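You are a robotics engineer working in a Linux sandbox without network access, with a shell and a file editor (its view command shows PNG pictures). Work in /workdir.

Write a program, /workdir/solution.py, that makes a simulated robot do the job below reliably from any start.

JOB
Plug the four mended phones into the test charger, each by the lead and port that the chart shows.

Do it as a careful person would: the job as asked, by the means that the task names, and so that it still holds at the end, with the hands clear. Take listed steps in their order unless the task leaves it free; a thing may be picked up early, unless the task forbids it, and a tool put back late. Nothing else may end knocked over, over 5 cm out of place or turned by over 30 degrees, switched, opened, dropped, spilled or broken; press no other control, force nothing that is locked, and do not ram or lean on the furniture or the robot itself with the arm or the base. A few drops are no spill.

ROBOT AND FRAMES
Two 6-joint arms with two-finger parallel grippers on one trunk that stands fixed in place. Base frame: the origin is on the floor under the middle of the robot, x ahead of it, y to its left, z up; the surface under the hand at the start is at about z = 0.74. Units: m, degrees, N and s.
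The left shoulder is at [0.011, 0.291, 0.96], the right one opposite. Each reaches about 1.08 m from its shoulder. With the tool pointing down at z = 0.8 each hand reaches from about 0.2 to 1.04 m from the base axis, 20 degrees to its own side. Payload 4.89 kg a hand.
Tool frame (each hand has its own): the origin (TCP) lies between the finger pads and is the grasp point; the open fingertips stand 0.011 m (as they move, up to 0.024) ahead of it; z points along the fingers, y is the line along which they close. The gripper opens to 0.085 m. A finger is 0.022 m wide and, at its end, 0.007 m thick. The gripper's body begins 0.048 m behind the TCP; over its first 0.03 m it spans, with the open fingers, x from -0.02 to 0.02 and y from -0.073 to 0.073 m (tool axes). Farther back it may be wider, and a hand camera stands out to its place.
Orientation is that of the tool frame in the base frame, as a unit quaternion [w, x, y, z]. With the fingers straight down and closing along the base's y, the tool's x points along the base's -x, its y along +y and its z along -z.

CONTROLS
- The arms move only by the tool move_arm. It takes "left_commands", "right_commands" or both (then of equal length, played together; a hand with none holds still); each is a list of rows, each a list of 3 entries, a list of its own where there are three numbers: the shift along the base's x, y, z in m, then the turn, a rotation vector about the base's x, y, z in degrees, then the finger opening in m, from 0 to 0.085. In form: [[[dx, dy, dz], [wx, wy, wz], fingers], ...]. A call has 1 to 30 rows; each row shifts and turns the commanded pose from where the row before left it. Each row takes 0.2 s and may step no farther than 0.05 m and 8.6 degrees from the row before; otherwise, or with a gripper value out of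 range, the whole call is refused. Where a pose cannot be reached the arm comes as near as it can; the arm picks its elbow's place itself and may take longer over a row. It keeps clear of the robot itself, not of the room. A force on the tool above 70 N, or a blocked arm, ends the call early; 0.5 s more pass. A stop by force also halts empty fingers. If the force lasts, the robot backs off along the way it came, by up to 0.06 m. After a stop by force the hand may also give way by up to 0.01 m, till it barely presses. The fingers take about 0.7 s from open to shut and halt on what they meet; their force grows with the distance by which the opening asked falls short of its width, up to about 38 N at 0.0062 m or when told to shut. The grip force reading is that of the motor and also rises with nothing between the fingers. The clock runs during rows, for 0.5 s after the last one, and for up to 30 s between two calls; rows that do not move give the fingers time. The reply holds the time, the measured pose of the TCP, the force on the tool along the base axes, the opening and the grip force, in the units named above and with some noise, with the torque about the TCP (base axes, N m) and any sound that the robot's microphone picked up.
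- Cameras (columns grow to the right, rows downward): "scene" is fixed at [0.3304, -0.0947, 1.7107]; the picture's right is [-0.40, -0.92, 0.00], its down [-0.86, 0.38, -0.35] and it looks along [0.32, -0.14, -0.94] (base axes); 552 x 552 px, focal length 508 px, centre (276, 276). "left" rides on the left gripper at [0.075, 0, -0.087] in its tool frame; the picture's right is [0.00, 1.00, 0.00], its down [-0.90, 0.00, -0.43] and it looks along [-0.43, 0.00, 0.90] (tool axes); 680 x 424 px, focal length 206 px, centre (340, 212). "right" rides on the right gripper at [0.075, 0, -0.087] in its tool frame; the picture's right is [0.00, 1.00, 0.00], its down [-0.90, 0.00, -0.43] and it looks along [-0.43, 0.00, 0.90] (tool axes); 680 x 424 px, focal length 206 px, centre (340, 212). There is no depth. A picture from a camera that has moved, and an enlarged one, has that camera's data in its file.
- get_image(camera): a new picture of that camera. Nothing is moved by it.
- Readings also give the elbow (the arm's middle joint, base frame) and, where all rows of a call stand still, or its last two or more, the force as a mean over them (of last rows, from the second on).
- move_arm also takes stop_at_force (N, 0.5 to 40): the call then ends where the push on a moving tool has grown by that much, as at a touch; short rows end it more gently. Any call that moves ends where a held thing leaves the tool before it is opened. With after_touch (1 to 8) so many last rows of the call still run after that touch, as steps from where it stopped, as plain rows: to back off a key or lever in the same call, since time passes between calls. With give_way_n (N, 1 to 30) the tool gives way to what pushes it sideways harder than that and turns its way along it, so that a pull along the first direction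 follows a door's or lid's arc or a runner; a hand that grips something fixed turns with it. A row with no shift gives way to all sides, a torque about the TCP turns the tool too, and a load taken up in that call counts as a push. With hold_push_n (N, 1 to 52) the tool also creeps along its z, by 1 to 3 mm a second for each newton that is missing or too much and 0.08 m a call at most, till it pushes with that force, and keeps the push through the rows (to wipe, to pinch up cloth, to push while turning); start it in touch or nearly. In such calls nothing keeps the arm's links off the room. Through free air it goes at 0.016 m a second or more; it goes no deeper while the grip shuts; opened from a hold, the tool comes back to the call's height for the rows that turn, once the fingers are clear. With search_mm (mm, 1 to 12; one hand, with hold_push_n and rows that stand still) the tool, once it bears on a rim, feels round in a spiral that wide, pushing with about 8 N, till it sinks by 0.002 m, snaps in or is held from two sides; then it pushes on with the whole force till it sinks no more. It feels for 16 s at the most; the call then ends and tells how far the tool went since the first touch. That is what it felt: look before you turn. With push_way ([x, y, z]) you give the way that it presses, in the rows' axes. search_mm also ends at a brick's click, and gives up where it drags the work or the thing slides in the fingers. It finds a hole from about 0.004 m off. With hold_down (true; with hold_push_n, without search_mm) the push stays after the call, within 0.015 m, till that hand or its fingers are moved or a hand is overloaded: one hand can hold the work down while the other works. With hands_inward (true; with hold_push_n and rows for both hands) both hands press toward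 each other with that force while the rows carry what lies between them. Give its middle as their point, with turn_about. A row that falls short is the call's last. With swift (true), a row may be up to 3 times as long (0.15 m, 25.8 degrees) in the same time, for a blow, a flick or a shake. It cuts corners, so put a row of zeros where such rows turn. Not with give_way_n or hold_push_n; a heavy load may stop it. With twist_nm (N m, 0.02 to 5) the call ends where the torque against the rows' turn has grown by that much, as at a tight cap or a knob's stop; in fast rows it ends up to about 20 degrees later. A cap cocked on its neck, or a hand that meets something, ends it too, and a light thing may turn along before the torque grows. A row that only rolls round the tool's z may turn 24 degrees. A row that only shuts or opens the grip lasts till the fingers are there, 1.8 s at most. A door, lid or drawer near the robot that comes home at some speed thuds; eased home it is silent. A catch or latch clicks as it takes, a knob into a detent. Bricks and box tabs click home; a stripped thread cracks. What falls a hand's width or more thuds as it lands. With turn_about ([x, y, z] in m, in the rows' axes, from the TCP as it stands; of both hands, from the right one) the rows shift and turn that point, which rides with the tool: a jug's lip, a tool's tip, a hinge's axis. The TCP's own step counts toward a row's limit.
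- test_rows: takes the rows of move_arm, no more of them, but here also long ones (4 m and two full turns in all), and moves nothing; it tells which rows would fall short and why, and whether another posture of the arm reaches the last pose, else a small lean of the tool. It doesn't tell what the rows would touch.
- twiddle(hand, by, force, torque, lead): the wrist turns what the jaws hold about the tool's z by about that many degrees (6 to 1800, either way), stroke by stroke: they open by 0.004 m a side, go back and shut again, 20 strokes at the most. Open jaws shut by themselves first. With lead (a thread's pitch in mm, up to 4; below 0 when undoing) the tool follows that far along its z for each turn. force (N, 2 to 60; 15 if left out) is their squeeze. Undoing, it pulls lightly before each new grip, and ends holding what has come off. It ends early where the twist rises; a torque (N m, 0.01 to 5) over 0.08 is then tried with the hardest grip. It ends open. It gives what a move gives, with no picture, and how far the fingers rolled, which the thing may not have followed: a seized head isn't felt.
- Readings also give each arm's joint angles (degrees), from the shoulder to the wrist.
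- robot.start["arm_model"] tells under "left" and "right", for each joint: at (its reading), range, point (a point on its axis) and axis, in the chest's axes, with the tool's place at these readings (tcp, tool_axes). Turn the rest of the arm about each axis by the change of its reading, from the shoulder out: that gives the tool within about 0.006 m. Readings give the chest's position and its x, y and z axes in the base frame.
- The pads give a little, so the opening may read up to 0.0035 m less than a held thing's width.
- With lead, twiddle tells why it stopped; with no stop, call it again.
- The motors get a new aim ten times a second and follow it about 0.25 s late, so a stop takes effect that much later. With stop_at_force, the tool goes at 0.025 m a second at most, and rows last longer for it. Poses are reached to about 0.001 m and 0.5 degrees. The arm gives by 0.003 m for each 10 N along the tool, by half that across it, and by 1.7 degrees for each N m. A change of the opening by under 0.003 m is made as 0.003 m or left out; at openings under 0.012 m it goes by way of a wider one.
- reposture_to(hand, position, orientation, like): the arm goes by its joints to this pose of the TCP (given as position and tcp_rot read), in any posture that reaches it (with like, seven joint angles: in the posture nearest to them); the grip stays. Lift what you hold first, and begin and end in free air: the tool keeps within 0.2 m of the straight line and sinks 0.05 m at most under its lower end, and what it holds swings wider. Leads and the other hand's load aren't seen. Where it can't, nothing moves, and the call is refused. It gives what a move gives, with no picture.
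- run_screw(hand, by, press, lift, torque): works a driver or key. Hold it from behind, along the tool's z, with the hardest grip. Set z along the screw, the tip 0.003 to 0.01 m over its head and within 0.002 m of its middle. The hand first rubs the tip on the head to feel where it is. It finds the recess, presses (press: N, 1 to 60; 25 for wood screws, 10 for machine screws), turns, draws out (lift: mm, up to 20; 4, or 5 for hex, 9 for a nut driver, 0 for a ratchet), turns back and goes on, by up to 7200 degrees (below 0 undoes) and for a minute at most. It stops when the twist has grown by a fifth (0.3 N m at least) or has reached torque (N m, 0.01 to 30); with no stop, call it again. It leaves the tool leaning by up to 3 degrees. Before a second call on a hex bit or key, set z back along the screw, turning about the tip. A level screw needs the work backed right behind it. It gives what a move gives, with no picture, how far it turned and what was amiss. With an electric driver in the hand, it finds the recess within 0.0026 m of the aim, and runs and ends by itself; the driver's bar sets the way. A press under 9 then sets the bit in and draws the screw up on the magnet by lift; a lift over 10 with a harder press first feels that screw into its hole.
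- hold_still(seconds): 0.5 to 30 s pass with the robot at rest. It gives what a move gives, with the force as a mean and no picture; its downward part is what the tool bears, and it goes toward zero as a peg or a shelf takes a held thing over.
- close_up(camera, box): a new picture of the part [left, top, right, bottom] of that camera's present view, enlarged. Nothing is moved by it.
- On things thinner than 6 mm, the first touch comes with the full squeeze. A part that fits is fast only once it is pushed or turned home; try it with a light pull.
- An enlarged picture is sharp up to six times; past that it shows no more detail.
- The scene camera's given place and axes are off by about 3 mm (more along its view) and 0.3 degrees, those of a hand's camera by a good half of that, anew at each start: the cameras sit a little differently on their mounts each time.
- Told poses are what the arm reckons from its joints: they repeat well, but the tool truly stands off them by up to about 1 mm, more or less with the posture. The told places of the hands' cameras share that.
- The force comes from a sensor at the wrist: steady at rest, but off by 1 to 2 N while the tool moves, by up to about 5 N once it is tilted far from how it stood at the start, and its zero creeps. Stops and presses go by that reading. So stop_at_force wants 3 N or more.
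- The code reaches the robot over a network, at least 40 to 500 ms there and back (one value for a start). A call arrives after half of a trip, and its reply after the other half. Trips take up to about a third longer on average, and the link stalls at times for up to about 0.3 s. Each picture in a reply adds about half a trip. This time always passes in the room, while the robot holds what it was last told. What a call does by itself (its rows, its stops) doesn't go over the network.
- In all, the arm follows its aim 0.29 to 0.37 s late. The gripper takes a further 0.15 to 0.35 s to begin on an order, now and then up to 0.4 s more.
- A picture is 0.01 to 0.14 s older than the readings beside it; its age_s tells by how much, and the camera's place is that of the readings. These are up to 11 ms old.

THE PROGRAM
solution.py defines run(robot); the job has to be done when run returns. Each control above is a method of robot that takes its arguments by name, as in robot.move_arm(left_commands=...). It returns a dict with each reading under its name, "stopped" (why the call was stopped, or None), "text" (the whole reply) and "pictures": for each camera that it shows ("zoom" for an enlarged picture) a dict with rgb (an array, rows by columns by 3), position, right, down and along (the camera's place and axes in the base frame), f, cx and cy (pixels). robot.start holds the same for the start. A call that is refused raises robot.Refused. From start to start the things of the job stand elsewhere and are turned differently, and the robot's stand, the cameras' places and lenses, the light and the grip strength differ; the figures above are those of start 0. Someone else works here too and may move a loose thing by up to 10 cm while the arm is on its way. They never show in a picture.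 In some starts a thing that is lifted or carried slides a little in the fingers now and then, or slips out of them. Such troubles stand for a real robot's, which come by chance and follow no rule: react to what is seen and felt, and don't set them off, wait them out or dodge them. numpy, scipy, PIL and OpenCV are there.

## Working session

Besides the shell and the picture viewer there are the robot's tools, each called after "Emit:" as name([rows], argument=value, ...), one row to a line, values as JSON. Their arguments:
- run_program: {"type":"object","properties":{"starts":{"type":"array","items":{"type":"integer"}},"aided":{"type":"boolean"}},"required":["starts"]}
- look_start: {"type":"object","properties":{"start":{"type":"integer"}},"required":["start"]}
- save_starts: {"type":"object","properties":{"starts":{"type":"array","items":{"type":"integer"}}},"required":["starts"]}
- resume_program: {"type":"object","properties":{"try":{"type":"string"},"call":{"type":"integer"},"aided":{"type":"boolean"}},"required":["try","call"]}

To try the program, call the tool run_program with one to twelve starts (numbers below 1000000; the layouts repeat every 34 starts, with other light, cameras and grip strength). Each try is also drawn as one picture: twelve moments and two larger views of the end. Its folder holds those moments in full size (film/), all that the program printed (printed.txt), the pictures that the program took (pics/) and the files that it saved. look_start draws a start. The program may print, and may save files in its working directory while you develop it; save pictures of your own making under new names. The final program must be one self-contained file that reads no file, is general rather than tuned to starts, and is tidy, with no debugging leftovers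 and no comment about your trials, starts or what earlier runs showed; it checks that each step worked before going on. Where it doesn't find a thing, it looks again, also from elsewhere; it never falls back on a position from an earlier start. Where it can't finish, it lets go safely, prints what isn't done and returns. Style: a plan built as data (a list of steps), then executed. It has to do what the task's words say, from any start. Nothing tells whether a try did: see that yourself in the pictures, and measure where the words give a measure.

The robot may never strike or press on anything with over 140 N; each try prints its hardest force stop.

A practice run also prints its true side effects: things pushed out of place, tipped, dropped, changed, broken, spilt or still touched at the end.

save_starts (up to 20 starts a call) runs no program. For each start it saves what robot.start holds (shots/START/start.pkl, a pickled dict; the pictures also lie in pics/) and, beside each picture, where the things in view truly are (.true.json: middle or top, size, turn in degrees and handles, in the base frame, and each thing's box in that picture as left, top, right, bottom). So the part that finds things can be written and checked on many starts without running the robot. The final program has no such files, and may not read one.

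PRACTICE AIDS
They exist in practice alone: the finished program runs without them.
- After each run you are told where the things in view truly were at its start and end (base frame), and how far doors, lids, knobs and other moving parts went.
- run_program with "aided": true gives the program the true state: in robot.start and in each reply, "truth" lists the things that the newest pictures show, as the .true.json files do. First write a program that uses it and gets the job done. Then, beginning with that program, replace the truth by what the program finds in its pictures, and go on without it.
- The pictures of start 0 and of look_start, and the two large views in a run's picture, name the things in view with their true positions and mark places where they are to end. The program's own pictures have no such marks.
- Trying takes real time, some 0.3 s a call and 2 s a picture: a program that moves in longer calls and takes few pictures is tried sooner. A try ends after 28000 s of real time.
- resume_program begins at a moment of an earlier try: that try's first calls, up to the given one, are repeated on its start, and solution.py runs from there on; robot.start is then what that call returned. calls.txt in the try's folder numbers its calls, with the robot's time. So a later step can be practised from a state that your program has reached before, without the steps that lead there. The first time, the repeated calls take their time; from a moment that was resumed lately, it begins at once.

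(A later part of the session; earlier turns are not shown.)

```bash
cd /workdir && cat src/d_leads.py src/e_arm.py src/f_grasp.py
```

```text
# ---------------------------------------------------------------- leads and plugs

@dataclass
class Plug:
    """A plug as seen; misfit is the share of its outline that the pictures contradict."""
    shape: PlugShape
    pose: Pose
    misfit: float

    @property
    def roll(self):
        """By how many degrees, from -90 to 90, it is rolled about its length out of lying flat."""
        _, across, up = self.pose.R[:, 1] @ level_frame(self.pose.p, self.pose.R[:, 0]).R
        return (np.degrees(np.arctan2(up, across)) + 90) % 180 - 90

    @property  #dbg
    def tip(self):  #dbg
        return self.pose.place([self.shape.body[0] / 2 + self.shape.tip[0], 0, 0])  #dbg


def crossings(own, others, pixel_size):
    """In how many places the pixels of other leads cut those of one lead in two."""
    labels, _ = ndimage.label(own, np.ones((3, 3)))
    own = own & (np.bincount(labels.ravel()) * pixel_size ** 2 > 1.5e-5)[labels]
    bridges = cv2.dilate(others.astype(np.uint8), disc(2)) & cv2.dilate(own.astype(np.uint8), disc(0.009 / pixel_size))
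    pieces, joined = (ndimage.label(mask, np.ones((3, 3)))[0][own] for mask in (own, own | (bridges > 0)))
    return len(set(pieces)) - len(set(joined))


def thickness_map(view, colour, pixel_size):
    """For each pixel, how many pixels it lies inside the lead's outline, also where another lead covers it."""
    closed = cv2.morphologyEx(view.masks[colour].astype(np.uint8), cv2.MORPH_CLOSE, disc(0.005 / pixel_size))
    whole = view.masks[colour] | (closed > 0) & view.other_leads(colour)
    whole = cv2.morphologyEx(whole.astype(np.uint8), cv2.MORPH_CLOSE, disc(1))
    return cv2.distanceTransform(whole, cv2.DIST_L2, cv2.DIST_MASK_PRECISE)


def lead_points(views, colour, focus):
    """Points along a lead's middle, each with the radius of the ball that fits there in all views."""
    maps = [thickness_map(view, colour, view.pixel_size(focus)) for view in views]
    heights = np.arange(TABLE_Z, TABLE_Z + 0.25, 0.0015)
    found = []
    for view, thickness in zip(views, maps):
        ridge = (thickness >= ndimage.maximum_filter(thickness, 3) - 0.5) & (thickness > 1)
        pixels = np.argwhere(ridge)[:, ::-1]
        pixels = pixels[::1 + len(pixels) // 1500]
        if len(pixels) == 0:
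            return np.zeros((0, 3)), np.zeros(0)
        rays = view.rays(pixels)
        along = view.camera.p + rays[:, None] * ((heights - view.camera.p[2]) / rays[:, 2:])[..., None]
        radii = np.array([other.sample(inside, along) * other.pixel_size(along) for other, inside in zip(views, maps)])
        best = np.argmax(radii.min(axis=0) + 0.1 * radii.mean(axis=0), axis=1)
        index = np.arange(len(pixels))
        found.append(np.column_stack([along[index, best], radii.min(axis=0)[index, best]]))
    found = np.vstack(found)
    found = found[found[:, 3] > 0.0009]
    found = found[cKDTree(found[:, :3]).query_ball_point(found[:, :3], 0.0028, return_length=True) > 3]
    found = found[np.argsort(-found[:, 3])]
    found = found[np.unique(np.round(found[:, :3] / 0.0015), axis=0, return_index=True)[1]]
    return found[:, :3], found[:, 3]


def thick_spots(points, radii):
    """The middles of the places where a lead is thick enough to be a plug, the thickest first."""
    spots = []
    for index in np.argsort(-radii):
        if radii[index] < 0.003:
            break
        if all(np.linalg.norm(points[index] - spot) > 0.016 for spot in spots):
            near = (np.linalg.norm(points - points[index], axis=1) < 0.012) & (radii > 0.8 * radii[index])
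            spots.append(points[near].mean(axis=0))
    return spots


def with_tips(points, radii):
    """A lead's balls, and more for the bare metal tips of its plugs."""
    tips = []
    for spot in thick_spots(points, radii):
        cord = points[np.abs(np.linalg.norm(points - spot, axis=1) - 0.022) < 0.008]
        if len(cord):
            tips += [spot + ahead * unit(spot - cord.mean(axis=0)) for ahead in (0.014, 0.016, 0.018, 0.019)]
    return np.vstack([points, *tips]), np.r_[radii, np.full(len(tips), 0.005)]


def lengths_along(points, start):
    """How far along a lead each of its points is from the one nearest to start; small gaps are bridged."""
    tree = cKDTree(points)
    return dijkstra(tree.sparse_distance_matrix(tree, 0.012).tocsr(), indices=tree.query(start)[1])


def ray_gaps(origin, rays, half, rounding):
    """By how much rays miss a rounded box, all in the box's frame; negative where they hit it."""
    core = np.asarray(half) - rounding
    gaps = [(np.abs(origin[j] * rays[:, k] - origin[k] * rays[:, j]) - core[j] * np.abs(rays[:, k])
             - core[k] * np.abs(rays[:, j])) / (np.hypot(rays[:, j], rays[:, k]) + 1e-9)
            for j, k in ((1, 2), (2, 0), (0, 1))]
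    return np.max(gaps, axis=0) - rounding


def outline_gaps(shape, pose, view, rays):
    """By how much a view's rays miss the coloured part of a plug: its body and its sleeve."""
    origin, rays = pose.local(view.camera.p), rays @ pose.R
    body = ray_gaps(origin, rays, np.divide(shape.body, 2), shape.rounding)
    sleeve = ray_gaps(origin + shape.body[0] / 2 * X, rays, (shape.sleeve + 0.001, 0.0025, 0.0025), 0.0024)
    return np.minimum(body, sleeve)


def plug_pixels(view, colour, shape, pose, stray):
    """A view's rays about a plug, and how far each shows the lead's colour.

    Left out are hidden rays, and those of a cord that runs on farther than stray from the plug.
    """
    size = view.pixel_size(pose.p)
    stride = max(1, int(0.0004 / size))
    offsets = stride * np.arange(-round(0.028 / size / stride), round(0.028 / size / stride) + 1)
    pixels = np.stack(np.meshgrid(offsets, offsets), axis=-1) + view.project(pose.p).round().astype(int)
    within = np.clip(pixels, 0, np.array(view.rgb.shape[1::-1]) - 1)
    columns, rows = within[..., 0], within[..., 1]
    rays = view.rays(pixels.reshape(-1, 2))
    share = cv2.GaussianBlur(view.masks[colour].astype(np.float32), (0, 0), 0.7 * stride)[rows, columns]
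    cord = (share > 0.5) & (outline_gaps(shape, pose, view, rays).reshape(share.shape) > stray)
    cord = ndimage.distance_transform_edt(~cord) * size * stride < stray + 0.001 if cord.any() else cord
    others = cv2.dilate(view.other_leads(colour).astype(np.uint8), disc(1))[rows, columns] > 0
    seen = (np.all(within == pixels, axis=-1) & ~others & ~(cord & (share > 0.1))).ravel()
    blinds = list(view.blinds)
    if pose.local(view.camera.p)[0] > shape.body[0] / 2:
        blinds.append(Box(pose.shifted(pose.R[:, 0] * (shape.body[0] + shape.tip[0]) / 2), np.array(shape.tip)))
    for box in blinds:
        seen &= ray_gaps(box.pose.local(view.camera.p), rays @ box.pose.R, box.size / 2, 0) > 0.0005
    return rays[seen], share.ravel()[seen]


def outline_misfit(views, colour, shape, pose):
    """The share of a plug's outline that each view contradicts; nan where it is hidden."""
    shares = []
    for view in views:
        rays, share = plug_pixels(view, colour, shape, pose, stray=np.inf)
        gaps = outline_gaps(shape, pose, view, rays)
        inside, near = gaps < 0, gaps < 0.0025
        shares.append(np.sum((inside != (share > 0.5)) & near) / inside.sum() if inside.sum() > 40 else np.nan)
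    return np.array(shares)


def fit_plug(views, colour, shape, guess, bands=(0.005, 0.002, 0.001), freedom=LOOSE, table=0.0):
    """Move a plug from a guessed pose till its outline agrees with all views, but not into the table."""
    change = np.zeros(6)
    for band in bands:
        pose, samples = guess.nudged(change), []
        for view in views:
            rays, share = plug_pixels(view, colour, shape, pose, stray=band + 0.0007)
            near = np.flatnonzero(np.abs(outline_gaps(shape, pose, view, rays)) < band + view.pixel_size(pose.p))
            near = near[::1 + len(near) // 1200]
            samples.append((view, rays[near], share[near], max(band / 6, 0.5 * view.pixel_size(pose.p))))

        def misses(change):
            moved = guess.nudged(change)
            sunk = table - 0.0004 - moved.p[2] + np.abs(moved.R[2]) @ shape.body / 2
            return np.concatenate([change / freedom, [max(sunk, 0) / 0.0002], *(
                expit(-outline_gaps(shape, moved, view, rays) / soft) - share for view, rays, share, soft in samples)])

        change = least_squares(misses, change, x_scale=np.minimum(freedom, 5), max_nfev=15, ftol=1e-4).x
    pose = guess.nudged(change)
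    misfits = outline_misfit(views, colour, shape, pose)
    return Plug(shape, pose, float(np.nanmean(misfits)) if np.isfinite(misfits).any() else 1.0)


def plug_at(views, colour, shape, points, spot, table):
    """The plug of this shape that best explains a thick spot of a lead."""
    distance = np.linalg.norm(points - spot, axis=1)
    axis = np.linalg.svd(points[distance < 0.022] - spot, full_matrices=False)[2][0]
    behind = (points[(distance > 0.014) & (distance < 0.03)] - spot) @ axis
    axis = -axis if np.sum(np.sign(behind)) > 0 else axis
    guesses = [level_frame(spot, way * axis) @ Pose(np.zeros(3), turn(X, roll))
               for way, roll in ((1, 0), (1, 40), (1, -40), (1, 90), (-1, 0))]
    rough = [fit_plug(views, colour, shape, guess, bands=(0.005,), table=table) for guess in guesses]
    rough.sort(key=lambda plug: plug.misfit)
    return min((fit_plug(views, colour, shape, plug.pose, bands=(0.002, 0.001), table=table) for plug in rough[:3]),
               key=lambda plug: plug.misfit)


# ---------------------------------------------------------------- arms

class ArmModel:
    """The kinematics of one arm, from its description in the first readings."""
    JOINTS = [0, 1, 3, 4, 5, 6]
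    ELBOW_UP = np.array([0.0, 30, 90, 160, 90, 0])

    def __init__(self, start, side):
        model = start["arm_model"][side]
        chest = Pose(np.array(start["chest position"]), np.array(start["chest axes"]).T)
        self.rest = np.array(model["at"])[self.JOINTS]
        self.limits = np.array(model["range"])[self.JOINTS]
        self.points = chest.place(np.array(model["point"])[self.JOINTS])
        self.axes = unit(np.array(model["axis"])[self.JOINTS] @ chest.R.T)
        tool_axes = Rotation.from_matrix(np.array(model["tool_axes"]).T).as_matrix()
        self.tool = chest @ Pose(np.array(model["tcp"]), tool_axes)

    def forward(self, joints):
        """The tool's pose, and a point and the direction of each joint's axis."""
        link, points, axes = Pose(np.zeros(3), np.eye(3)), [], []
        turns = Rotation.from_rotvec(self.axes * np.radians(joints - self.rest)[:, None]).as_matrix()
        for point, axis, rotation in zip(self.points, self.axes, turns):
            points.append(link.place(point))
            axes.append(link.R @ axis)
            link = link @ Pose(point - rotation @ point, rotation)
        return link @ self.tool, np.array(points), np.array(axes)

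    def solve(self, goal):
        """The joint angles for a pose, or None; the last one may lie beyond its limit."""
        joints = self.ELBOW_UP.copy()
        for _ in range(50):
            tool, points, axes = self.forward(joints)
            miss = np.r_[goal.p - tool.p, 0.3 * np.cross(tool.R[:, 2], goal.R[:, 2])]
            if np.linalg.norm(miss) < 2e-4 and tool.R[:, 2] @ goal.R[:, 2] > 0:
                joints[5] += turn_between(tool.R, goal.R) @ axes[5]
                joints[5] = (joints[5] + 180) % 360 - 180
                within = (joints > self.limits[:, 0] + 3) & (joints < self.limits[:, 1] - 3)
                return joints if within[:5].all() else None
            across = np.eye(3) - np.outer(tool.R[:, 2], tool.R[:, 2])
            jacobian = np.vstack([np.cross(axes, tool.p - points).T, 0.3 * across @ axes.T])[:, :5]
            change = np.linalg.solve(jacobian.T @ jacobian + 1e-5 * np.eye(5), jacobian.T @ miss)
            joints[:5] += np.degrees(change * min(1, 0.35 / np.abs(change).max()))
        return None

    def drawn_in(self, goal):
        """The pose, brought toward the shoulder as far as the arm needs to reach it with a bent elbow."""
        for _ in range(12):
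            joints = self.solve(goal)
            if joints is not None and joints[2] > 20:
                break
            goal = goal.shifted(0.02 * unit((self.points[0] - goal.p) * [1, 1, 0]))
        return goal

    def nearest_roll(self, goal, now=0.0):
        """The pose rolled, if need be, into the range of the last joint, which is at now; and its joints."""
        joints = self.solve(goal)
        if joints is None:
            return None, None
        if abs(joints[5] - now) > 320:
            joints[5] -= 360 * np.sign(joints[5])
        roll = np.clip(joints[5], *(self.limits[5] + [1.5, -1.5])) - joints[5]
        return Pose(goal.p, turn(self.forward(joints)[2][5], roll) @ goal.R), joints + roll * np.eye(6)[5]


def finger_boxes(tool, opening):
    """The two fingers, the one toward the tool's y first."""
    return [Box(tool.shifted(tool.R @ [0, side * (opening / 2 + 0.005), FINGER_REACH - 0.025]),
                np.array([FINGER_WIDTH, 0.01, 0.05])) for side in (1, -1)]


class Arm:
    """One arm with its gripper and its camera."""

    def __init__(self, robot, side):
        self.robot, self.side = robot, side
        self.model = ArmModel(robot.start, side)
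        self.reading = robot.start
        self.opening = min(self.width, 0.085)
        self.calibration = Calibration()
        self.lens = View(robot.start["pictures"][side], self.calibration)
        self.camera = self.pose.inverse() @ self.lens.told

    @property
    def pose(self):
        w, *xyz = self.reading[f"{self.side}_tcp_rot"]
        return Pose(np.array(self.reading[f"{self.side}_position"]), Rotation.from_quat([*xyz, w]).as_matrix())

    @property
    def width(self):
        return self.reading[f"{self.side}_width"]

    @property
    def joints(self):
        return np.array(self.reading[f"{self.side}_joint angles"])[ArmModel.JOINTS]

    def heard(self, sound):
        return sound in str(self.reading.get("heard"))

    def play(self, steps, **options):
        """Run (shift, turn) steps; tell whether something stopped them."""
        rows = [[np.asarray(shift, float).tolist(), np.asarray(rotation, float).tolist(), float(self.opening)]
                for shift, rotation in steps]
        for first in range(0, len(rows), 30):
            try:
                self.reading = self.robot.move_arm(**{f"{self.side}_commands": rows[first:first + 30]}, **options)
            except self.robot.Refused as refusal:
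                raise Trouble(f"a move was refused: {refusal}") from None
            if self.reading.get("heard") not in (None, "snap") or "as much as was asked" not in (self.reading["stopped"] or "as much as was asked"): note("  arm", self.reading.get("heard"), str(self.reading["stopped"])[:110])  #dbg
            if self.reading["stopped"]:
                return True
        return False

    def orientations_to(self, goal, end, count):
        """Orientations on the way to a pose; large turns go the way that the joints allow."""
        start = self.pose.R
        whole = turn_between(start, goal.R)
        if np.linalg.norm(whole) < 30:
            count = max(count, int(np.linalg.norm(whole) / 7) + 1)
            return [turn(whole, k / count) @ start for k in range(1, count + 1)]
        for rows in range(count, count + 100, 2):
            between = np.linspace(self.joints, end, rows + 1)[1:-1]
            way = [self.model.forward(joints)[0].R for joints in between] + [goal.R]
            if max(np.linalg.norm(turn_between(*pair)) for pair in zip([start, *way], way)) < 8:
                return way
        raise Trouble("a turn cannot be made")

    def move(self, goal, speed=0.2, opening=None, guard=None):
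        """Go straight to a pose; with a guard, stop where the force grows by that much."""
        if opening is not None:
            self.opening = opening
        start = self.pose
        goal, end = self.model.nearest_roll(goal, self.joints[5])
        if goal is None:
            raise Trouble("a pose is out of reach")
        way = self.orientations_to(goal, end, int(np.linalg.norm(goal.p - start.p) / (speed * ROW_TIME)) + 1)
        steps = [((goal.p - start.p) / len(way), turn_between(*pair)) for pair in zip([start.R, *way], way)]
        stopped = self.play(steps + [STILL], **({"stop_at_force": guard} if guard else {}))
        if stopped or np.linalg.norm(goal.p - self.pose.p) > 0.008:
            note("  short", goal.p, self.pose.p, self.joints)  #dbg
            raise Trouble(self.reading["stopped"] or f"the {self.side} hand fell short of its goal")

    def shift(self, by, **options):
        self.move(self.pose.shifted(np.asarray(by, float)), **options)

    def nudge(self, by):
        count = int(np.linalg.norm(by) / 0.01) + 1
        self.play([(np.asarray(by) / count, np.zeros(3))] * count + [STILL])

    def settle(self, goal):
        """Come down to a pose by steps, evening out the arm's small errors on the way."""
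        self.move(goal.shifted(0.006 * Z), speed=0.08)
        for count in (2, 3, 4):
            self.nudge((goal.p - self.pose.p) * [1, 1, 0] / count - 0.002 * Z)

    def feel(self, by, force, speed):
        """Creep along a line till the force grows by so much; tell whether it did."""
        count = int(np.linalg.norm(by) / (speed * ROW_TIME)) + 1
        return self.play([(np.asarray(by) / count, np.zeros(3))] * count, stop_at_force=force)

    def grip(self, opening):
        self.opening = opening
        self.play([STILL] * 3)

    def aim_camera(self, place, orientation, **options):
        """Bring the camera to a place, or as near as the arm reaches, with the tool in this orientation."""
        self.move(self.model.drawn_in(Pose(place - orientation @ self.camera.p, orientation)), **options)

    def picture(self):
        return View(self.robot.get_image(camera=self.side)["pictures"][self.side], self.calibration)

    def close_up(self, target, half_height):
        """An enlarged picture that shows so much to either side of a point, or a little more."""
        self.lens.camera = self.pose @ self.camera
        size = np.array(self.lens.rgb.shape[1::-1])
        half = size * np.clip(half_height / self.lens.pixel_size(target) / size[1], 1 / 12, 1 / 2)
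        middle = np.clip(self.lens.project(target), half, size - half)
        box = np.round([*(middle - half), *(middle + half)]).astype(int).tolist()
        picture = self.robot.close_up(camera=self.side, box=box)["pictures"]["zoom"]
        return View(picture, self.calibration, finger_boxes(self.pose, self.width))

    def pose_in(self, view):
        """The tool's pose at the moment of one of its camera's pictures."""
        return view.told @ self.camera.inverse()


# ---------------------------------------------------------------- grasps

@dataclass
class Grasp:
    """Where the tool closes, and from what opening; part is what it takes, behind how far that is from the plug."""
    pose: Pose
    opening: float
    cost: float
    part: Pose
    behind: float = 0.0


def hand_balls(opening):
    """Balls (x, y, z, radius) in the tool's frame that fill the hand; the fingertips' corners first."""
    half, tip = opening / 2, FINGER_WIDTH / 2
    finger = [(x * tip, half + y, FINGER_REACH, 0) for x in (-1, 1) for y in (0, 0.007)]
    linkage = [(x * 0.008, half + y, z, radius) for x in (-1, 1)
               for y, z, radius in ((0.005, 0.012, 0.004), (0.01, -0.002, 0.005), (0.022, -0.028, 0.009),
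                                    (0.04, -0.05, 0.012), (0.048, -0.068, 0.012))]
    body = [(0, 0, -z, 0.043) for z in (0.09, 0.13, 0.17, 0.22, 0.27)]
    body += [(0.081, 0, -0.1, 0.02), (-0.05, 0, -0.108, 0.026)]
    return np.array([(x, side * y, z, radius) for x, y, z, radius in finger + linkage for side in (-1, 1)] + body)


class Workplace:
    """What the hand must keep clear of, as boxes about the charger."""

    def __init__(self, charger, phones):
        def box(low, high):
            return Box(charger.shifted(charger.R @ (np.add(low, high) / 2)), np.subtract(high, low))

        rack, _, top = charger.local(phones).mean(axis=0)
        table = -CHARGER_SIZE[2]
        self.table = charger.p[2] + table
        self.fixtures = [
            box((PORT_BEHIND_MIDDLE - 0.0305, -0.094, table), (0.0245 - PORT_BEHIND_MIDDLE, 0.094, 0)),
            box((-0.013, -0.112, table), (0.007, 0.112, table + 0.006)),
            box((rack - 0.028, -0.178, table), (rack + 0.028, 0.178, table + 0.006)),
            box((rack - 0.012, -0.165, table), (rack + 0.012, 0.165, table + 0.05)),
            box((rack - 0.007, -0.157, table), (rack + 0.007, 0.157, top)),
        ]
        self.surroundings = [
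            box((rack + 0.06, -0.6, table), (0.6, 0.8, 0.4)),
            box((-0.21, 0.255, table), (0.05, 0.6, table + 0.008)),
            box((-0.21, 0.264, table), (0.05, 0.6, table + 0.032)),
            box((-1, -1, -1), (1, -0.44, 1)),
        ]

    def clearance(self, model, tool, opening):
        """The least room about the hand, the wrist and the forearm; the fingertips may touch the table."""
        joints = model.solve(tool)
        if joints is None:
            return -np.inf
        balls = hand_balls(opening)
        elbow, *wrist = model.forward(joints)[1][2:5]
        middles = np.vstack([tool.place(balls[:, :3]), wrist, np.linspace(elbow, wrist[0], 5)])
        radii = np.r_[balls[:, 3], 0.065, 0.06, np.full(5, 0.06)]
        return min(np.min(middles[8:, 2] - radii[8:]) - self.table + 0.002,
                   *(np.min(box.distance(middles) - radii) for box in self.fixtures + self.surroundings))

    def admits(self, model, tool, opening):
        """Whether the hand can come to a pose along its fingers, and leave it so."""
        return (self.clearance(model, tool, opening) > 0.002
                and self.clearance(model, tool.backed_off(HOVER), opening) > 0.005)


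def in_the_way(tool, opening, points, radii):
    """How deep the closing fingers would cut into these balls, but for the nearest two."""
    if len(points) < 3:
        return -0.01
    swept = Box(tool.shifted(tool.R[:, 2] * (FINGER_REACH - 0.03)), np.array([FINGER_WIDTH, opening + 0.015, 0.06]))
    return float(np.sort(radii - swept.distance(points))[-3])


def lowest_fingertip(tool, opening):
    return tool.place(hand_balls(opening)[:8, :3])[:, 2].min()


def best_grasp(grasps, model, workplace, points, radii):
    """The cheapest grasp that the arm can reach and that is free of fixtures and cords."""
    for grasp in grasps:
        grasp.cost += 1000 * max(in_the_way(grasp.pose, grasp.opening, points, radii) + 0.0015, 0)
    for grasp in sorted(grasps, key=lambda grasp: grasp.cost):
        if in_the_way(grasp.pose, grasp.opening, points, radii) < 0.0005:
            grasp.pose, joints = model.nearest_roll(grasp.pose)
            if joints is not None and workplace.admits(model, grasp.pose, grasp.opening):
                return grasp
    return None


def hold_of(shape, lean):
    """The pose in the tool's frame of a plug that is held at this lean, its front left free."""
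    length, _, thickness = shape.body
    orientation = turn(Y, -90) @ tool_frame(0, lean)
    foremost, deepest = (orientation @ [side * FINGER_WIDTH / 2, 0, FINGER_REACH] for side in (1, -1))
    place = np.array([length / 2 - 0.003 - foremost[0], 0, thickness / 2 + 0.002 - deepest[2]])
    return Pose(place, orientation).inverse()


def plugging_grasps(plug, table):
    """Grasps across a plug's width, from its cord's side, that leave its front free for the socket."""
    width = plug.shape.body[1]
    level = level_frame(plug.pose.p, plug.pose.R[:, 0])
    grasps = []
    for slant, lean, room, rise in product(range(-32, 33, 8), plug.shape.leans, (0.012, 0.006), (0, 0.0035)):
        frame = level @ Pose(np.zeros(3), turn(X, 180 + slant))
        tool = frame @ hold_of(plug.shape, lean).inverse()
        rise = max((table - lowest_fingertip(tool, width + room)) / max(-frame.R[2, 2], 0.1), rise)
        askew = abs(plug.roll - slant)
        if rise < 0.0055 and askew < 14:
            cost = (plug.shape.leans[0] - lean) / 4 + (askew / 8) ** 2 + 1500 * max(rise - 0.002, 0) + (room < 0.01)
            grasps.append(Grasp(tool.shifted(-rise * frame.R[:, 2]), width + room, cost, plug.pose))
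    return grasps


def pinches(place, direction, width, table, behind=0.0):
    """Grasps from above of a part of a lead that lies along this direction."""
    part, grasps = Pose(place, turn(Z, heading_of(direction))), []
    for way, lean, room, depth in product((0, 180), (0, -20, 20), (0.014, 0.008), (0.005, 0.0025)):
        heading = (heading_of(direction) + way + 180) % 360 - 180
        orientation = tool_frame(heading, lean)
        tool = Pose(place - orientation[:, 2] * (FINGER_REACH - depth), orientation)
        tool = tool.shifted(Z * max(table - lowest_fingertip(tool, width), 0))
        cost = 100 * behind + abs(lean) / 10 + abs(heading) / 180 + (room < 0.01) + 2 * (depth < 0.004)
        grasps.append(Grasp(tool, width + room, cost, part, behind))
    return grasps


def cord_pinches(points, radii, plug_place, table):
    """Grasps all along a cord, as far as it can be followed from a plug's place."""
    lengths = lengths_along(points, plug_place)
    grasps = []
    for behind in np.arange(0.034, 0.22, 0.008):
        ahead, here, after = (np.abs(lengths - behind - by) < 0.003 for by in (-0.006, 0, 0.006))
        if not (ahead.any() and here.any() and after.any()):
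            continue
        direction = unit(points[ahead].mean(axis=0) - points[after].mean(axis=0))
        if np.ptp(points[here], axis=0).max() < 0.012 and radii[here].max() < 0.0032 and abs(direction[2]) < 0.8:
            grasps += pinches(points[here].mean(axis=0), direction, 2 * CORD_RADIUS, table, behind)
    return grasps
```

```bash
cd /workdir && sed -n 1,360p src/g_job.py
```

```text
# ---------------------------------------------------------------- the job

@dataclass
class Socket:
    """A socket's mouth; shifts tell, for each camera, how to move it so that it sees the mouth there."""
    name: str
    shape: PlugShape
    pose: Pose
    shifts: dict = field(default_factory=dict)

    def plug_pose(self, height):
        """A plug that stands on end with its tip so high over the mouth."""
        return self.pose @ Pose(Z * (height + self.shape.body[0] / 2 + self.shape.tip[0]), turn(Y, 90))

    @property
    def seated(self):
        return self.plug_pose(-self.shape.tip[0])

    def shift_in(self, view, reach):
        """How to move a view's camera so that it sees the mouth where it is; None if it does not see it."""
        pixel = spot_socket(view, self.pose, self.shape, reach)
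        if pixel is None:
            return None
        ray, offset = view.rays(pixel), self.pose.p - view.camera.p
        return offset - ray * (offset @ ray)


@dataclass(eq=False)
class Step:
    """Put one end of a lead into a socket; mate is the step for its other end.

    gap is by how much the plug stands short of home in the socket, None while it is elsewhere.
    The other fields note what has been tried, so that the next try differs.
    """
    lead: str
    socket: Socket
    mate: "Step" = None
    gap: float = None
    tries: int = 0
    balked: bool = False
    pressed: bool = False
    tipped: int = 0
    lanes: list = field(default_factory=list)

    def __str__(self):
        return f"the {self.lead} lead into {self.socket.name}"

    @property
    def done(self):
        return self.gap is not None and self.gap < 0.0025

    @property
    def anchor(self):
        """Where the cord leaves the lead's other plug, if that is in its socket."""
        return self.mate.socket.seated.p + 0.025 * Z if self.mate.gap is not None else None


def open_steps(plan):
    """The steps that may be tried now, wide plugs before their mates; at last, those that stand a little proud."""
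    steps = [step for step in plan
             if not step.done and step.tries < MOST_TRIES and (step.socket.shape is WIDE or step.mate.done)]
    return steps or [step for step in plan if step.done and step.gap > 0.0012 and not step.pressed]


@dataclass
class Survey:
    """A plug (None if it is hidden), the views about it, and its own and the other leads as balls."""
    plug: Plug
    views: list
    own: tuple
    others: tuple

    def with_others(self, chosen):
        return tuple(np.concatenate([own[chosen], others]) for own, others in zip(self.own, self.others))

    def about_plug(self):
        """The balls of all leads but those of the plug itself."""
        pose = self.plug.pose
        outer = Box(pose.shifted(-0.008 * pose.R[:, 0]), np.add(self.plug.shape.body, [0.016, 0, 0]))
        return self.with_others(outer.distance(self.own[0]) > 0.004)

    def about_cord(self):
        """The balls of all leads but those of this one's cord."""
        return self.with_others(self.own[1] > 0.0032)


class Job:
    """The right hand plugs; the left one only lends its camera."""

    def __init__(self, robot):
        self.hand, self.watcher = Arm(robot, "right"), Arm(robot, "left")
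        self.charger = self.phones = self.workplace = None

    # ------------------------------------------------------------ looking about

    def near_charger(self, x, y, height):
        return self.charger.place([x, y, height - CHARGER_SIZE[2]])

    def park_watcher(self):
        park = Pose(np.array([0.55, 0.45, 1.1]), tool_frame(-70, 58))
        if np.linalg.norm(self.watcher.pose.p - park.p) > 0.01:
            self.watcher.move(park, opening=0.02)

    def post_watcher(self, shape):
        """Bring the left camera to where it looks along the row of sockets of a shape, a little from behind."""
        x, yaw = (0.055, -70) if shape is WIDE else (0.1, -80)
        self.watcher.aim_camera(self.near_charger(x, 0.33, 0.29), self.charger.R @ tool_frame(yaw, 58))

    def aloft(self, pose):
        """A pose over this one at which the hand is clear of the phones and their cords."""
        return self.hand.model.drawn_in(Pose(np.r_[pose.p[:2], TABLE_Z + TRAVEL_HEIGHT], pose.R))

    def rise(self):
        if self.hand.pose.p[2] < TABLE_Z + TRAVEL_HEIGHT - 0.01:
            self.hand.move(self.aloft(self.hand.pose))

    def look_from(self, place, target, half_height):
        lean = np.degrees(np.arctan2(target[0] - place[0], place[2] - target[2])) - 6
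        self.hand.aim_camera(place, tool_frame(0, lean), opening=0.085)
        return self.hand.close_up(target, half_height)

    def find_fixture(self):
        """Find the charger and the phones' sockets, and how the right camera sits on its mount."""
        for place in SEARCH_PLACES:
            self.hand.move(Pose(np.array(place), tool_frame(0, 0)), opening=0.085)
            view = self.hand.picture()
            charger = find_charger(view)
            note("charger", charger and charger.p)  #dbg
            if charger is None:
                continue
            self.hand.calibration.gains = self.hand.calibration.gains * colour_gains(view, charger)
            target, views = charger.place([0.045, 0, 0.06]), []
            for lean, roll in ((10, -70), (12, 0), (10, 70), (25, 140), (35, 0)):
                orientation = tool_frame(0, lean, roll)
                self.hand.aim_camera(target - orientation @ [-0.027, 0, 0.27], orientation)
                views.append(self.hand.close_up(target, 0.14))
            fixture = adjust_fixture(views, charger, find_phone_sockets(views, charger))
            note("fixture", fixture and (fixture[0].p, heading_of(fixture[0].R[:, 0]), fixture[1], fixture[2]))  #dbg
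            colours = fixture and phone_colours(views[-1], *fixture[:2])
            if colours:
                self.charger, places, self.hand.calibration.mount = fixture
                self.phones = dict(zip(colours, places))
                self.workplace = Workplace(self.charger, places)
                return
        raise Trouble("the charger and the phones were not found")

    def find_chart(self):
        for y, height in ((0.05, 0.32), (-0.05, 0.3), (0.12, 0.36), (0.0, 0.4)):
            self.hand.aim_camera(self.near_charger(-0.22, y, height), tool_frame(0, 62))
            chart = read_chart(self.hand.close_up(self.near_charger(0.22, y + 0.04, 0.18), 0.24), self.charger)
            note("chart", chart)  #dbg
            if chart:
                return chart
        raise Trouble("the chart could not be read")

    def make_plan(self):
        """Two steps for each line of the chart."""
        self.park_watcher()
        self.find_fixture()
        plan, ports = [], port_places(self.charger)
        for number, lead, colour in self.find_chart():
            wide = Step(lead, Socket(f"port {number}", WIDE, Pose(ports[number - 1], self.charger.R)))
            slim = Step(lead, Socket(f"the {colour} phone", SLIM, Pose(self.phones[colour], self.charger.R)))
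            wide.mate, slim.mate = slim, wide
            plan += [wide, slim]
        return plan

    def sight_row(self, row):
        """Note where the left camera sees a row of sockets; what most of them tell stands in for a miss."""
        self.post_watcher(row[0].shape)
        views = [self.watcher.close_up(socket.pose.p, 0.03) for socket in row]
        shifts = [socket.shift_in(view, 0.018) for socket, view in zip(row, views)]
        common = np.median([shift for shift in shifts if shift is not None] or [np.zeros(3)], axis=0)
        for socket, view in zip(row, views):
            view.camera = view.camera.shifted(common)
            rest = socket.shift_in(view, 0.005)
            socket.shifts["left"] = common + rest if rest is not None and np.linalg.norm(rest) < 0.0012 else common
            note("sight left", socket.name, 1000 * common, rest is not None and 1000 * rest)  #dbg

    def sight_sockets(self, sockets):
        """See each socket with both cameras, from where they will see its plug."""
        rows = [sorted((socket for socket in sockets if socket.shape is shape), key=lambda socket: socket.pose.p[1])
                for shape in (SLIM, WIDE)]
        for row in rows:
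            self.sight_row(row)
        self.watcher.calibration.gains = colour_gains(self.watcher.picture(), self.charger)
        self.park_watcher()
        for socket in rows[0] + rows[1]:
            over = socket.plug_pose(0.07) @ hold_of(socket.shape, socket.shape.leans[0]).inverse()
            if abs(over.p[2] - self.hand.pose.p[2]) > 0.02:
                self.hand.move(Pose(np.r_[over.p[:2], self.hand.pose.p[2]], over.R), opening=0.03)
            self.hand.move(over)
            shift = socket.shift_in(self.hand.close_up(socket.pose.p, 0.03), 0.005)
            socket.shifts["right"] = shift if shift is not None and np.linalg.norm(shift) < 0.002 else np.zeros(3)
            note("sight right", socket.name, shift is not None and 1000 * shift)  #dbg
        self.hand.shift(-0.05 * self.charger.R[:, 0])

    def near_view(self, arm, socket, target):
        """A close view of a plug at a socket, true to where that camera saw the socket."""
        view = arm.close_up(target, 0.035)
        view.camera = view.camera.shifted(socket.shifts[arm.side])
        view.strictness = 0.6 if arm is self.watcher else 0.8
        if arm is self.watcher:
            view.blinds = finger_boxes(self.hand.pose, self.hand.width)[:1]
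        return view

    def review(self, plan):
        """See how each plug that was tried stands in its socket; where one is missed, look once more."""
        doubtful, views, middle = [step for step in plan if step.tries], [], self.near_charger(0.04, 0, 0.105)
        for places in REVIEW_PLACES:
            if not doubtful:
                return
            self.rise()
            views += [self.look_from(self.near_charger(*place), middle, 0.115) for place in places]
            for step in doubtful:
                seated = step.socket.seated
                plug = fit_plug(views, step.lead, step.socket.shape, seated)
                sunk, *aside = seated.local(plug.pose.p)
                stands = plug.misfit < 0.45 and np.linalg.norm(aside) < 0.005 and plug.pose.R[2, 0] < -0.95
                step.gap = -sunk if stands and -sunk < step.socket.shape.tip[0] + 0.001 else None
                if plug.misfit < 0.7 and (plug.misfit > 0.25 or not step.done or abs(sunk) > 0.0012 or np.linalg.norm(aside) > 0.002): show("review", views, step.lead, plug); note("  review", step, round(plug.misfit, 2), (1000 * seated.local(plug.pose.p)).round(1))  #dbg
            note("review", [str(step) for step in doubtful if not step.done])  #dbg
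            doubtful = [step for step in doubtful if not step.done]

    # ------------------------------------------------------------ finding a plug

    def on_bench(self, points):
        """Which points lie where a lead can lie, and not on the chart or the things aside."""
        x, y, _ = np.moveaxis(self.charger.local(points), -1, 0)
        return (x < 0.13) & (x > -0.4) & (y < 0.262) & (y > -0.45)

    def overview(self):
        self.rise()
        return self.look_from(self.near_charger(-0.15, 0, 0.42), self.near_charger(-0.12, 0, 0), 0.215)

    def bench_places(self, view, mask):
        places = view.on_plane(np.argwhere(mask)[:, ::-1], self.workplace.table * Z)
        return places[self.on_bench(places)]

    def next_step(self, steps, overview):
        """The rest of a lead that is begun, else the wide end of the lead that lies uppermost."""
        pixel_size = overview.pixel_size(self.near_charger(-0.1, 0, 0))
        pixels = np.indices(overview.grey.shape)[::-1].transpose(1, 2, 0)
        bench = self.on_bench(overview.on_plane(pixels, self.workplace.table * Z))

        def burden(step):
            covered = crossings(overview.masks[step.lead] & bench, overview.other_leads(step.lead), pixel_size)
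            note("  covered", step.lead, covered)  #dbg
            return step.tries // 5, not step.mate.done, covered, -step.socket.pose.p[1]

        return min(steps, key=burden)

    def extent(self, places):
        """The middle of some places on the bench, and how far to look about it."""
        if len(places) < 5:
            return self.near_charger(-0.1, 0, 0), 0.3
        low, high = places.min(axis=0), places.max(axis=0)
        return (low + high) / 2, max(((high - low) / 2).max() + 0.05, 0.09)

    def lying_places(self, step, overview, mask):
        """Where some pixels of a lead lie; of one that is plugged in, only those in front of the charger."""
        places = self.bench_places(overview, mask)
        return places if step.anchor is None else places[self.charger.local(places)[:, 0] < -0.035]

    def where_to_look(self, step, overview):
        """The extent of the loose plugs of a lead, else of all of it that lies on the bench."""
        pixel_size = overview.pixel_size(self.near_charger(-0.1, 0, 0))
        places = self.lying_places(step, overview, thickness_map(overview, step.lead, pixel_size) > 0.0033 / pixel_size)
        if len(places) < 5 or step.tries % 3 == 0:
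            places = self.lying_places(step, overview, overview.masks[step.lead])
        return self.extent(places)

    def survey(self, step, focus, half):
        """Look at a place from three sides and find the plug for a step."""
        views, balls = [], {}
        for x, beside, height in SURVEY_PLACES[(step.tries - 1) % len(SURVEY_PLACES)]:
            y = np.clip(self.charger.local(focus)[1] + beside, -0.21 if beside < 0 else -0.09, 0.34)
            views.append(self.look_from(self.near_charger(x, y, height), focus, half))
        for lead in LEAD_COLOURS:
            points, radii = lead_points(views, lead, focus)
            balls[lead] = points[self.on_bench(points)], radii[self.on_bench(points)]
        own, shape, table = balls.pop(step.lead), step.socket.shape, self.workplace.table
        keep("survey", (step.lead, shape.name, views, focus))  #dbg
        spots = [spot for spot in thick_spots(*own)
                 if step.anchor is None or np.linalg.norm(spot - step.anchor + 0.015 * Z) > 0.025]
        plugs = []
        for spot in spots[:3]:
            plug = plug_at(views, step.lead, shape, own[0], spot, table)
            rival = plug_at(views, step.lead, SLIM, own[0], spot, table).misfit if shape is WIDE else 1.0
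            note("  spot", round(plug.misfit, 2), round(rival, 2), tell(plug))  #dbg
            if plug.misfit < min(rival, 0.35):
                plugs.append(plug)
        others = tuple(np.concatenate(part) for part in zip(*(with_tips(*lead) for lead in balls.values())))
        return Survey(min(plugs, key=lambda plug: plug.misfit, default=None), views, own, others)

    def find_plug(self, step, overview):
        """Survey a lead, and once more from near if its plug was at the edge of the views."""
        focus, half = self.where_to_look(step, overview)
        survey = self.survey(step, focus, half)
        if survey.plug and np.linalg.norm(survey.plug.pose.p - focus) > 0.05:
            survey = self.survey(step, survey.plug.pose.p, 0.09)
        if survey.plug: show("survey", survey.views, step.lead, survey.plug)  #dbg
        return survey

    # ------------------------------------------------------------ taking and laying down

    def hover_over(self, grasp):
        hover = grasp.pose.backed_off(HOVER)
        short_of_limit = hover.R @ turn(Z, -0.1 * self.hand.model.solve(grasp.pose)[5])
        self.hand.move(self.aloft(Pose(hover.p, short_of_limit)), opening=grasp.opening)
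        self.hand.move(hover)

    def close_on(self, grasp):
        """Go down gently about a thing, and shut the fingers."""
        self.hand.move(grasp.pose.backed_off(0.02), speed=0.12, opening=grasp.opening)
        low = lowest_fingertip(grasp.pose, grasp.opening) < self.workplace.table + 0.001
        if self.hand.feel(grasp.pose.p - self.hand.pose.p - 0.002 * low * Z, 4, 0.008):
            if self.hand.pose.p[2] > grasp.pose.p[2] + 0.003:
                note("  early", self.hand.pose.p - grasp.pose.p)  #dbg
                self.hand.move(self.hand.pose.backed_off(0.05), speed=0.08)
                raise Trouble("the fingers came down on something")
            self.hand.play([(0.0006 * Z, np.zeros(3))])
        self.hand.grip(0.0)
        note("  closed", self.hand.width, (1000 * (self.hand.pose.p - grasp.pose.p)).round(1))  #dbg

    def let_go(self):
        """Open a little and draw the fingers back along themselves."""
        self.hand.grip(min(self.hand.width + 0.01, 0.085))
        self.hand.move(self.hand.pose.backed_off(0.05), speed=0.08)

    def carry(self, pose):
        """Move with a lead in the fingers; stop if its cord is caught or it is lost."""
        width = self.hand.width
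        self.hand.move(pose, speed=0.12, guard=SNAG_FORCE)
        if self.hand.width < width / 2:
            raise Trouble("the lead slipped out of the fingers")

    def put_back(self, way):
        """Go back through the poses of a carry, and leave the lead where it began."""
        with suppress(Trouble):
            self.park_watcher()
            for pose in reversed(way[1:]):
                self.hand.move(pose, speed=0.12)
            self.hand.move(way[0].shifted(0.015 * Z), speed=0.12)
            self.hand.feel(-0.013 * Z, 4, 0.015)
        self.let_go()

    def holds_squarely(self, shape):
        return abs(self.hand.width - shape.body[1] - 0.0001) < 0.001

    def take(self, step, survey, grasp):
        """Take a plug, if it still lies there; give its pose in the tool's frame."""
        plug = survey.plug
        self.hover_over(grasp)
        view = self.hand.close_up(plug.pose.p, 0.04)
        again = fit_plug(survey.views + [view], step.lead, plug.shape, plug.pose,
                         bands=(0.002, 0.001), table=self.workplace.table)
        misfit = outline_misfit([view], step.lead, plug.shape, again.pose)[0]
        show("hover", [view], step.lead, again); note("  hover", round(misfit, 2), tell(again))  #dbg
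        if misfit > 0.35:
```

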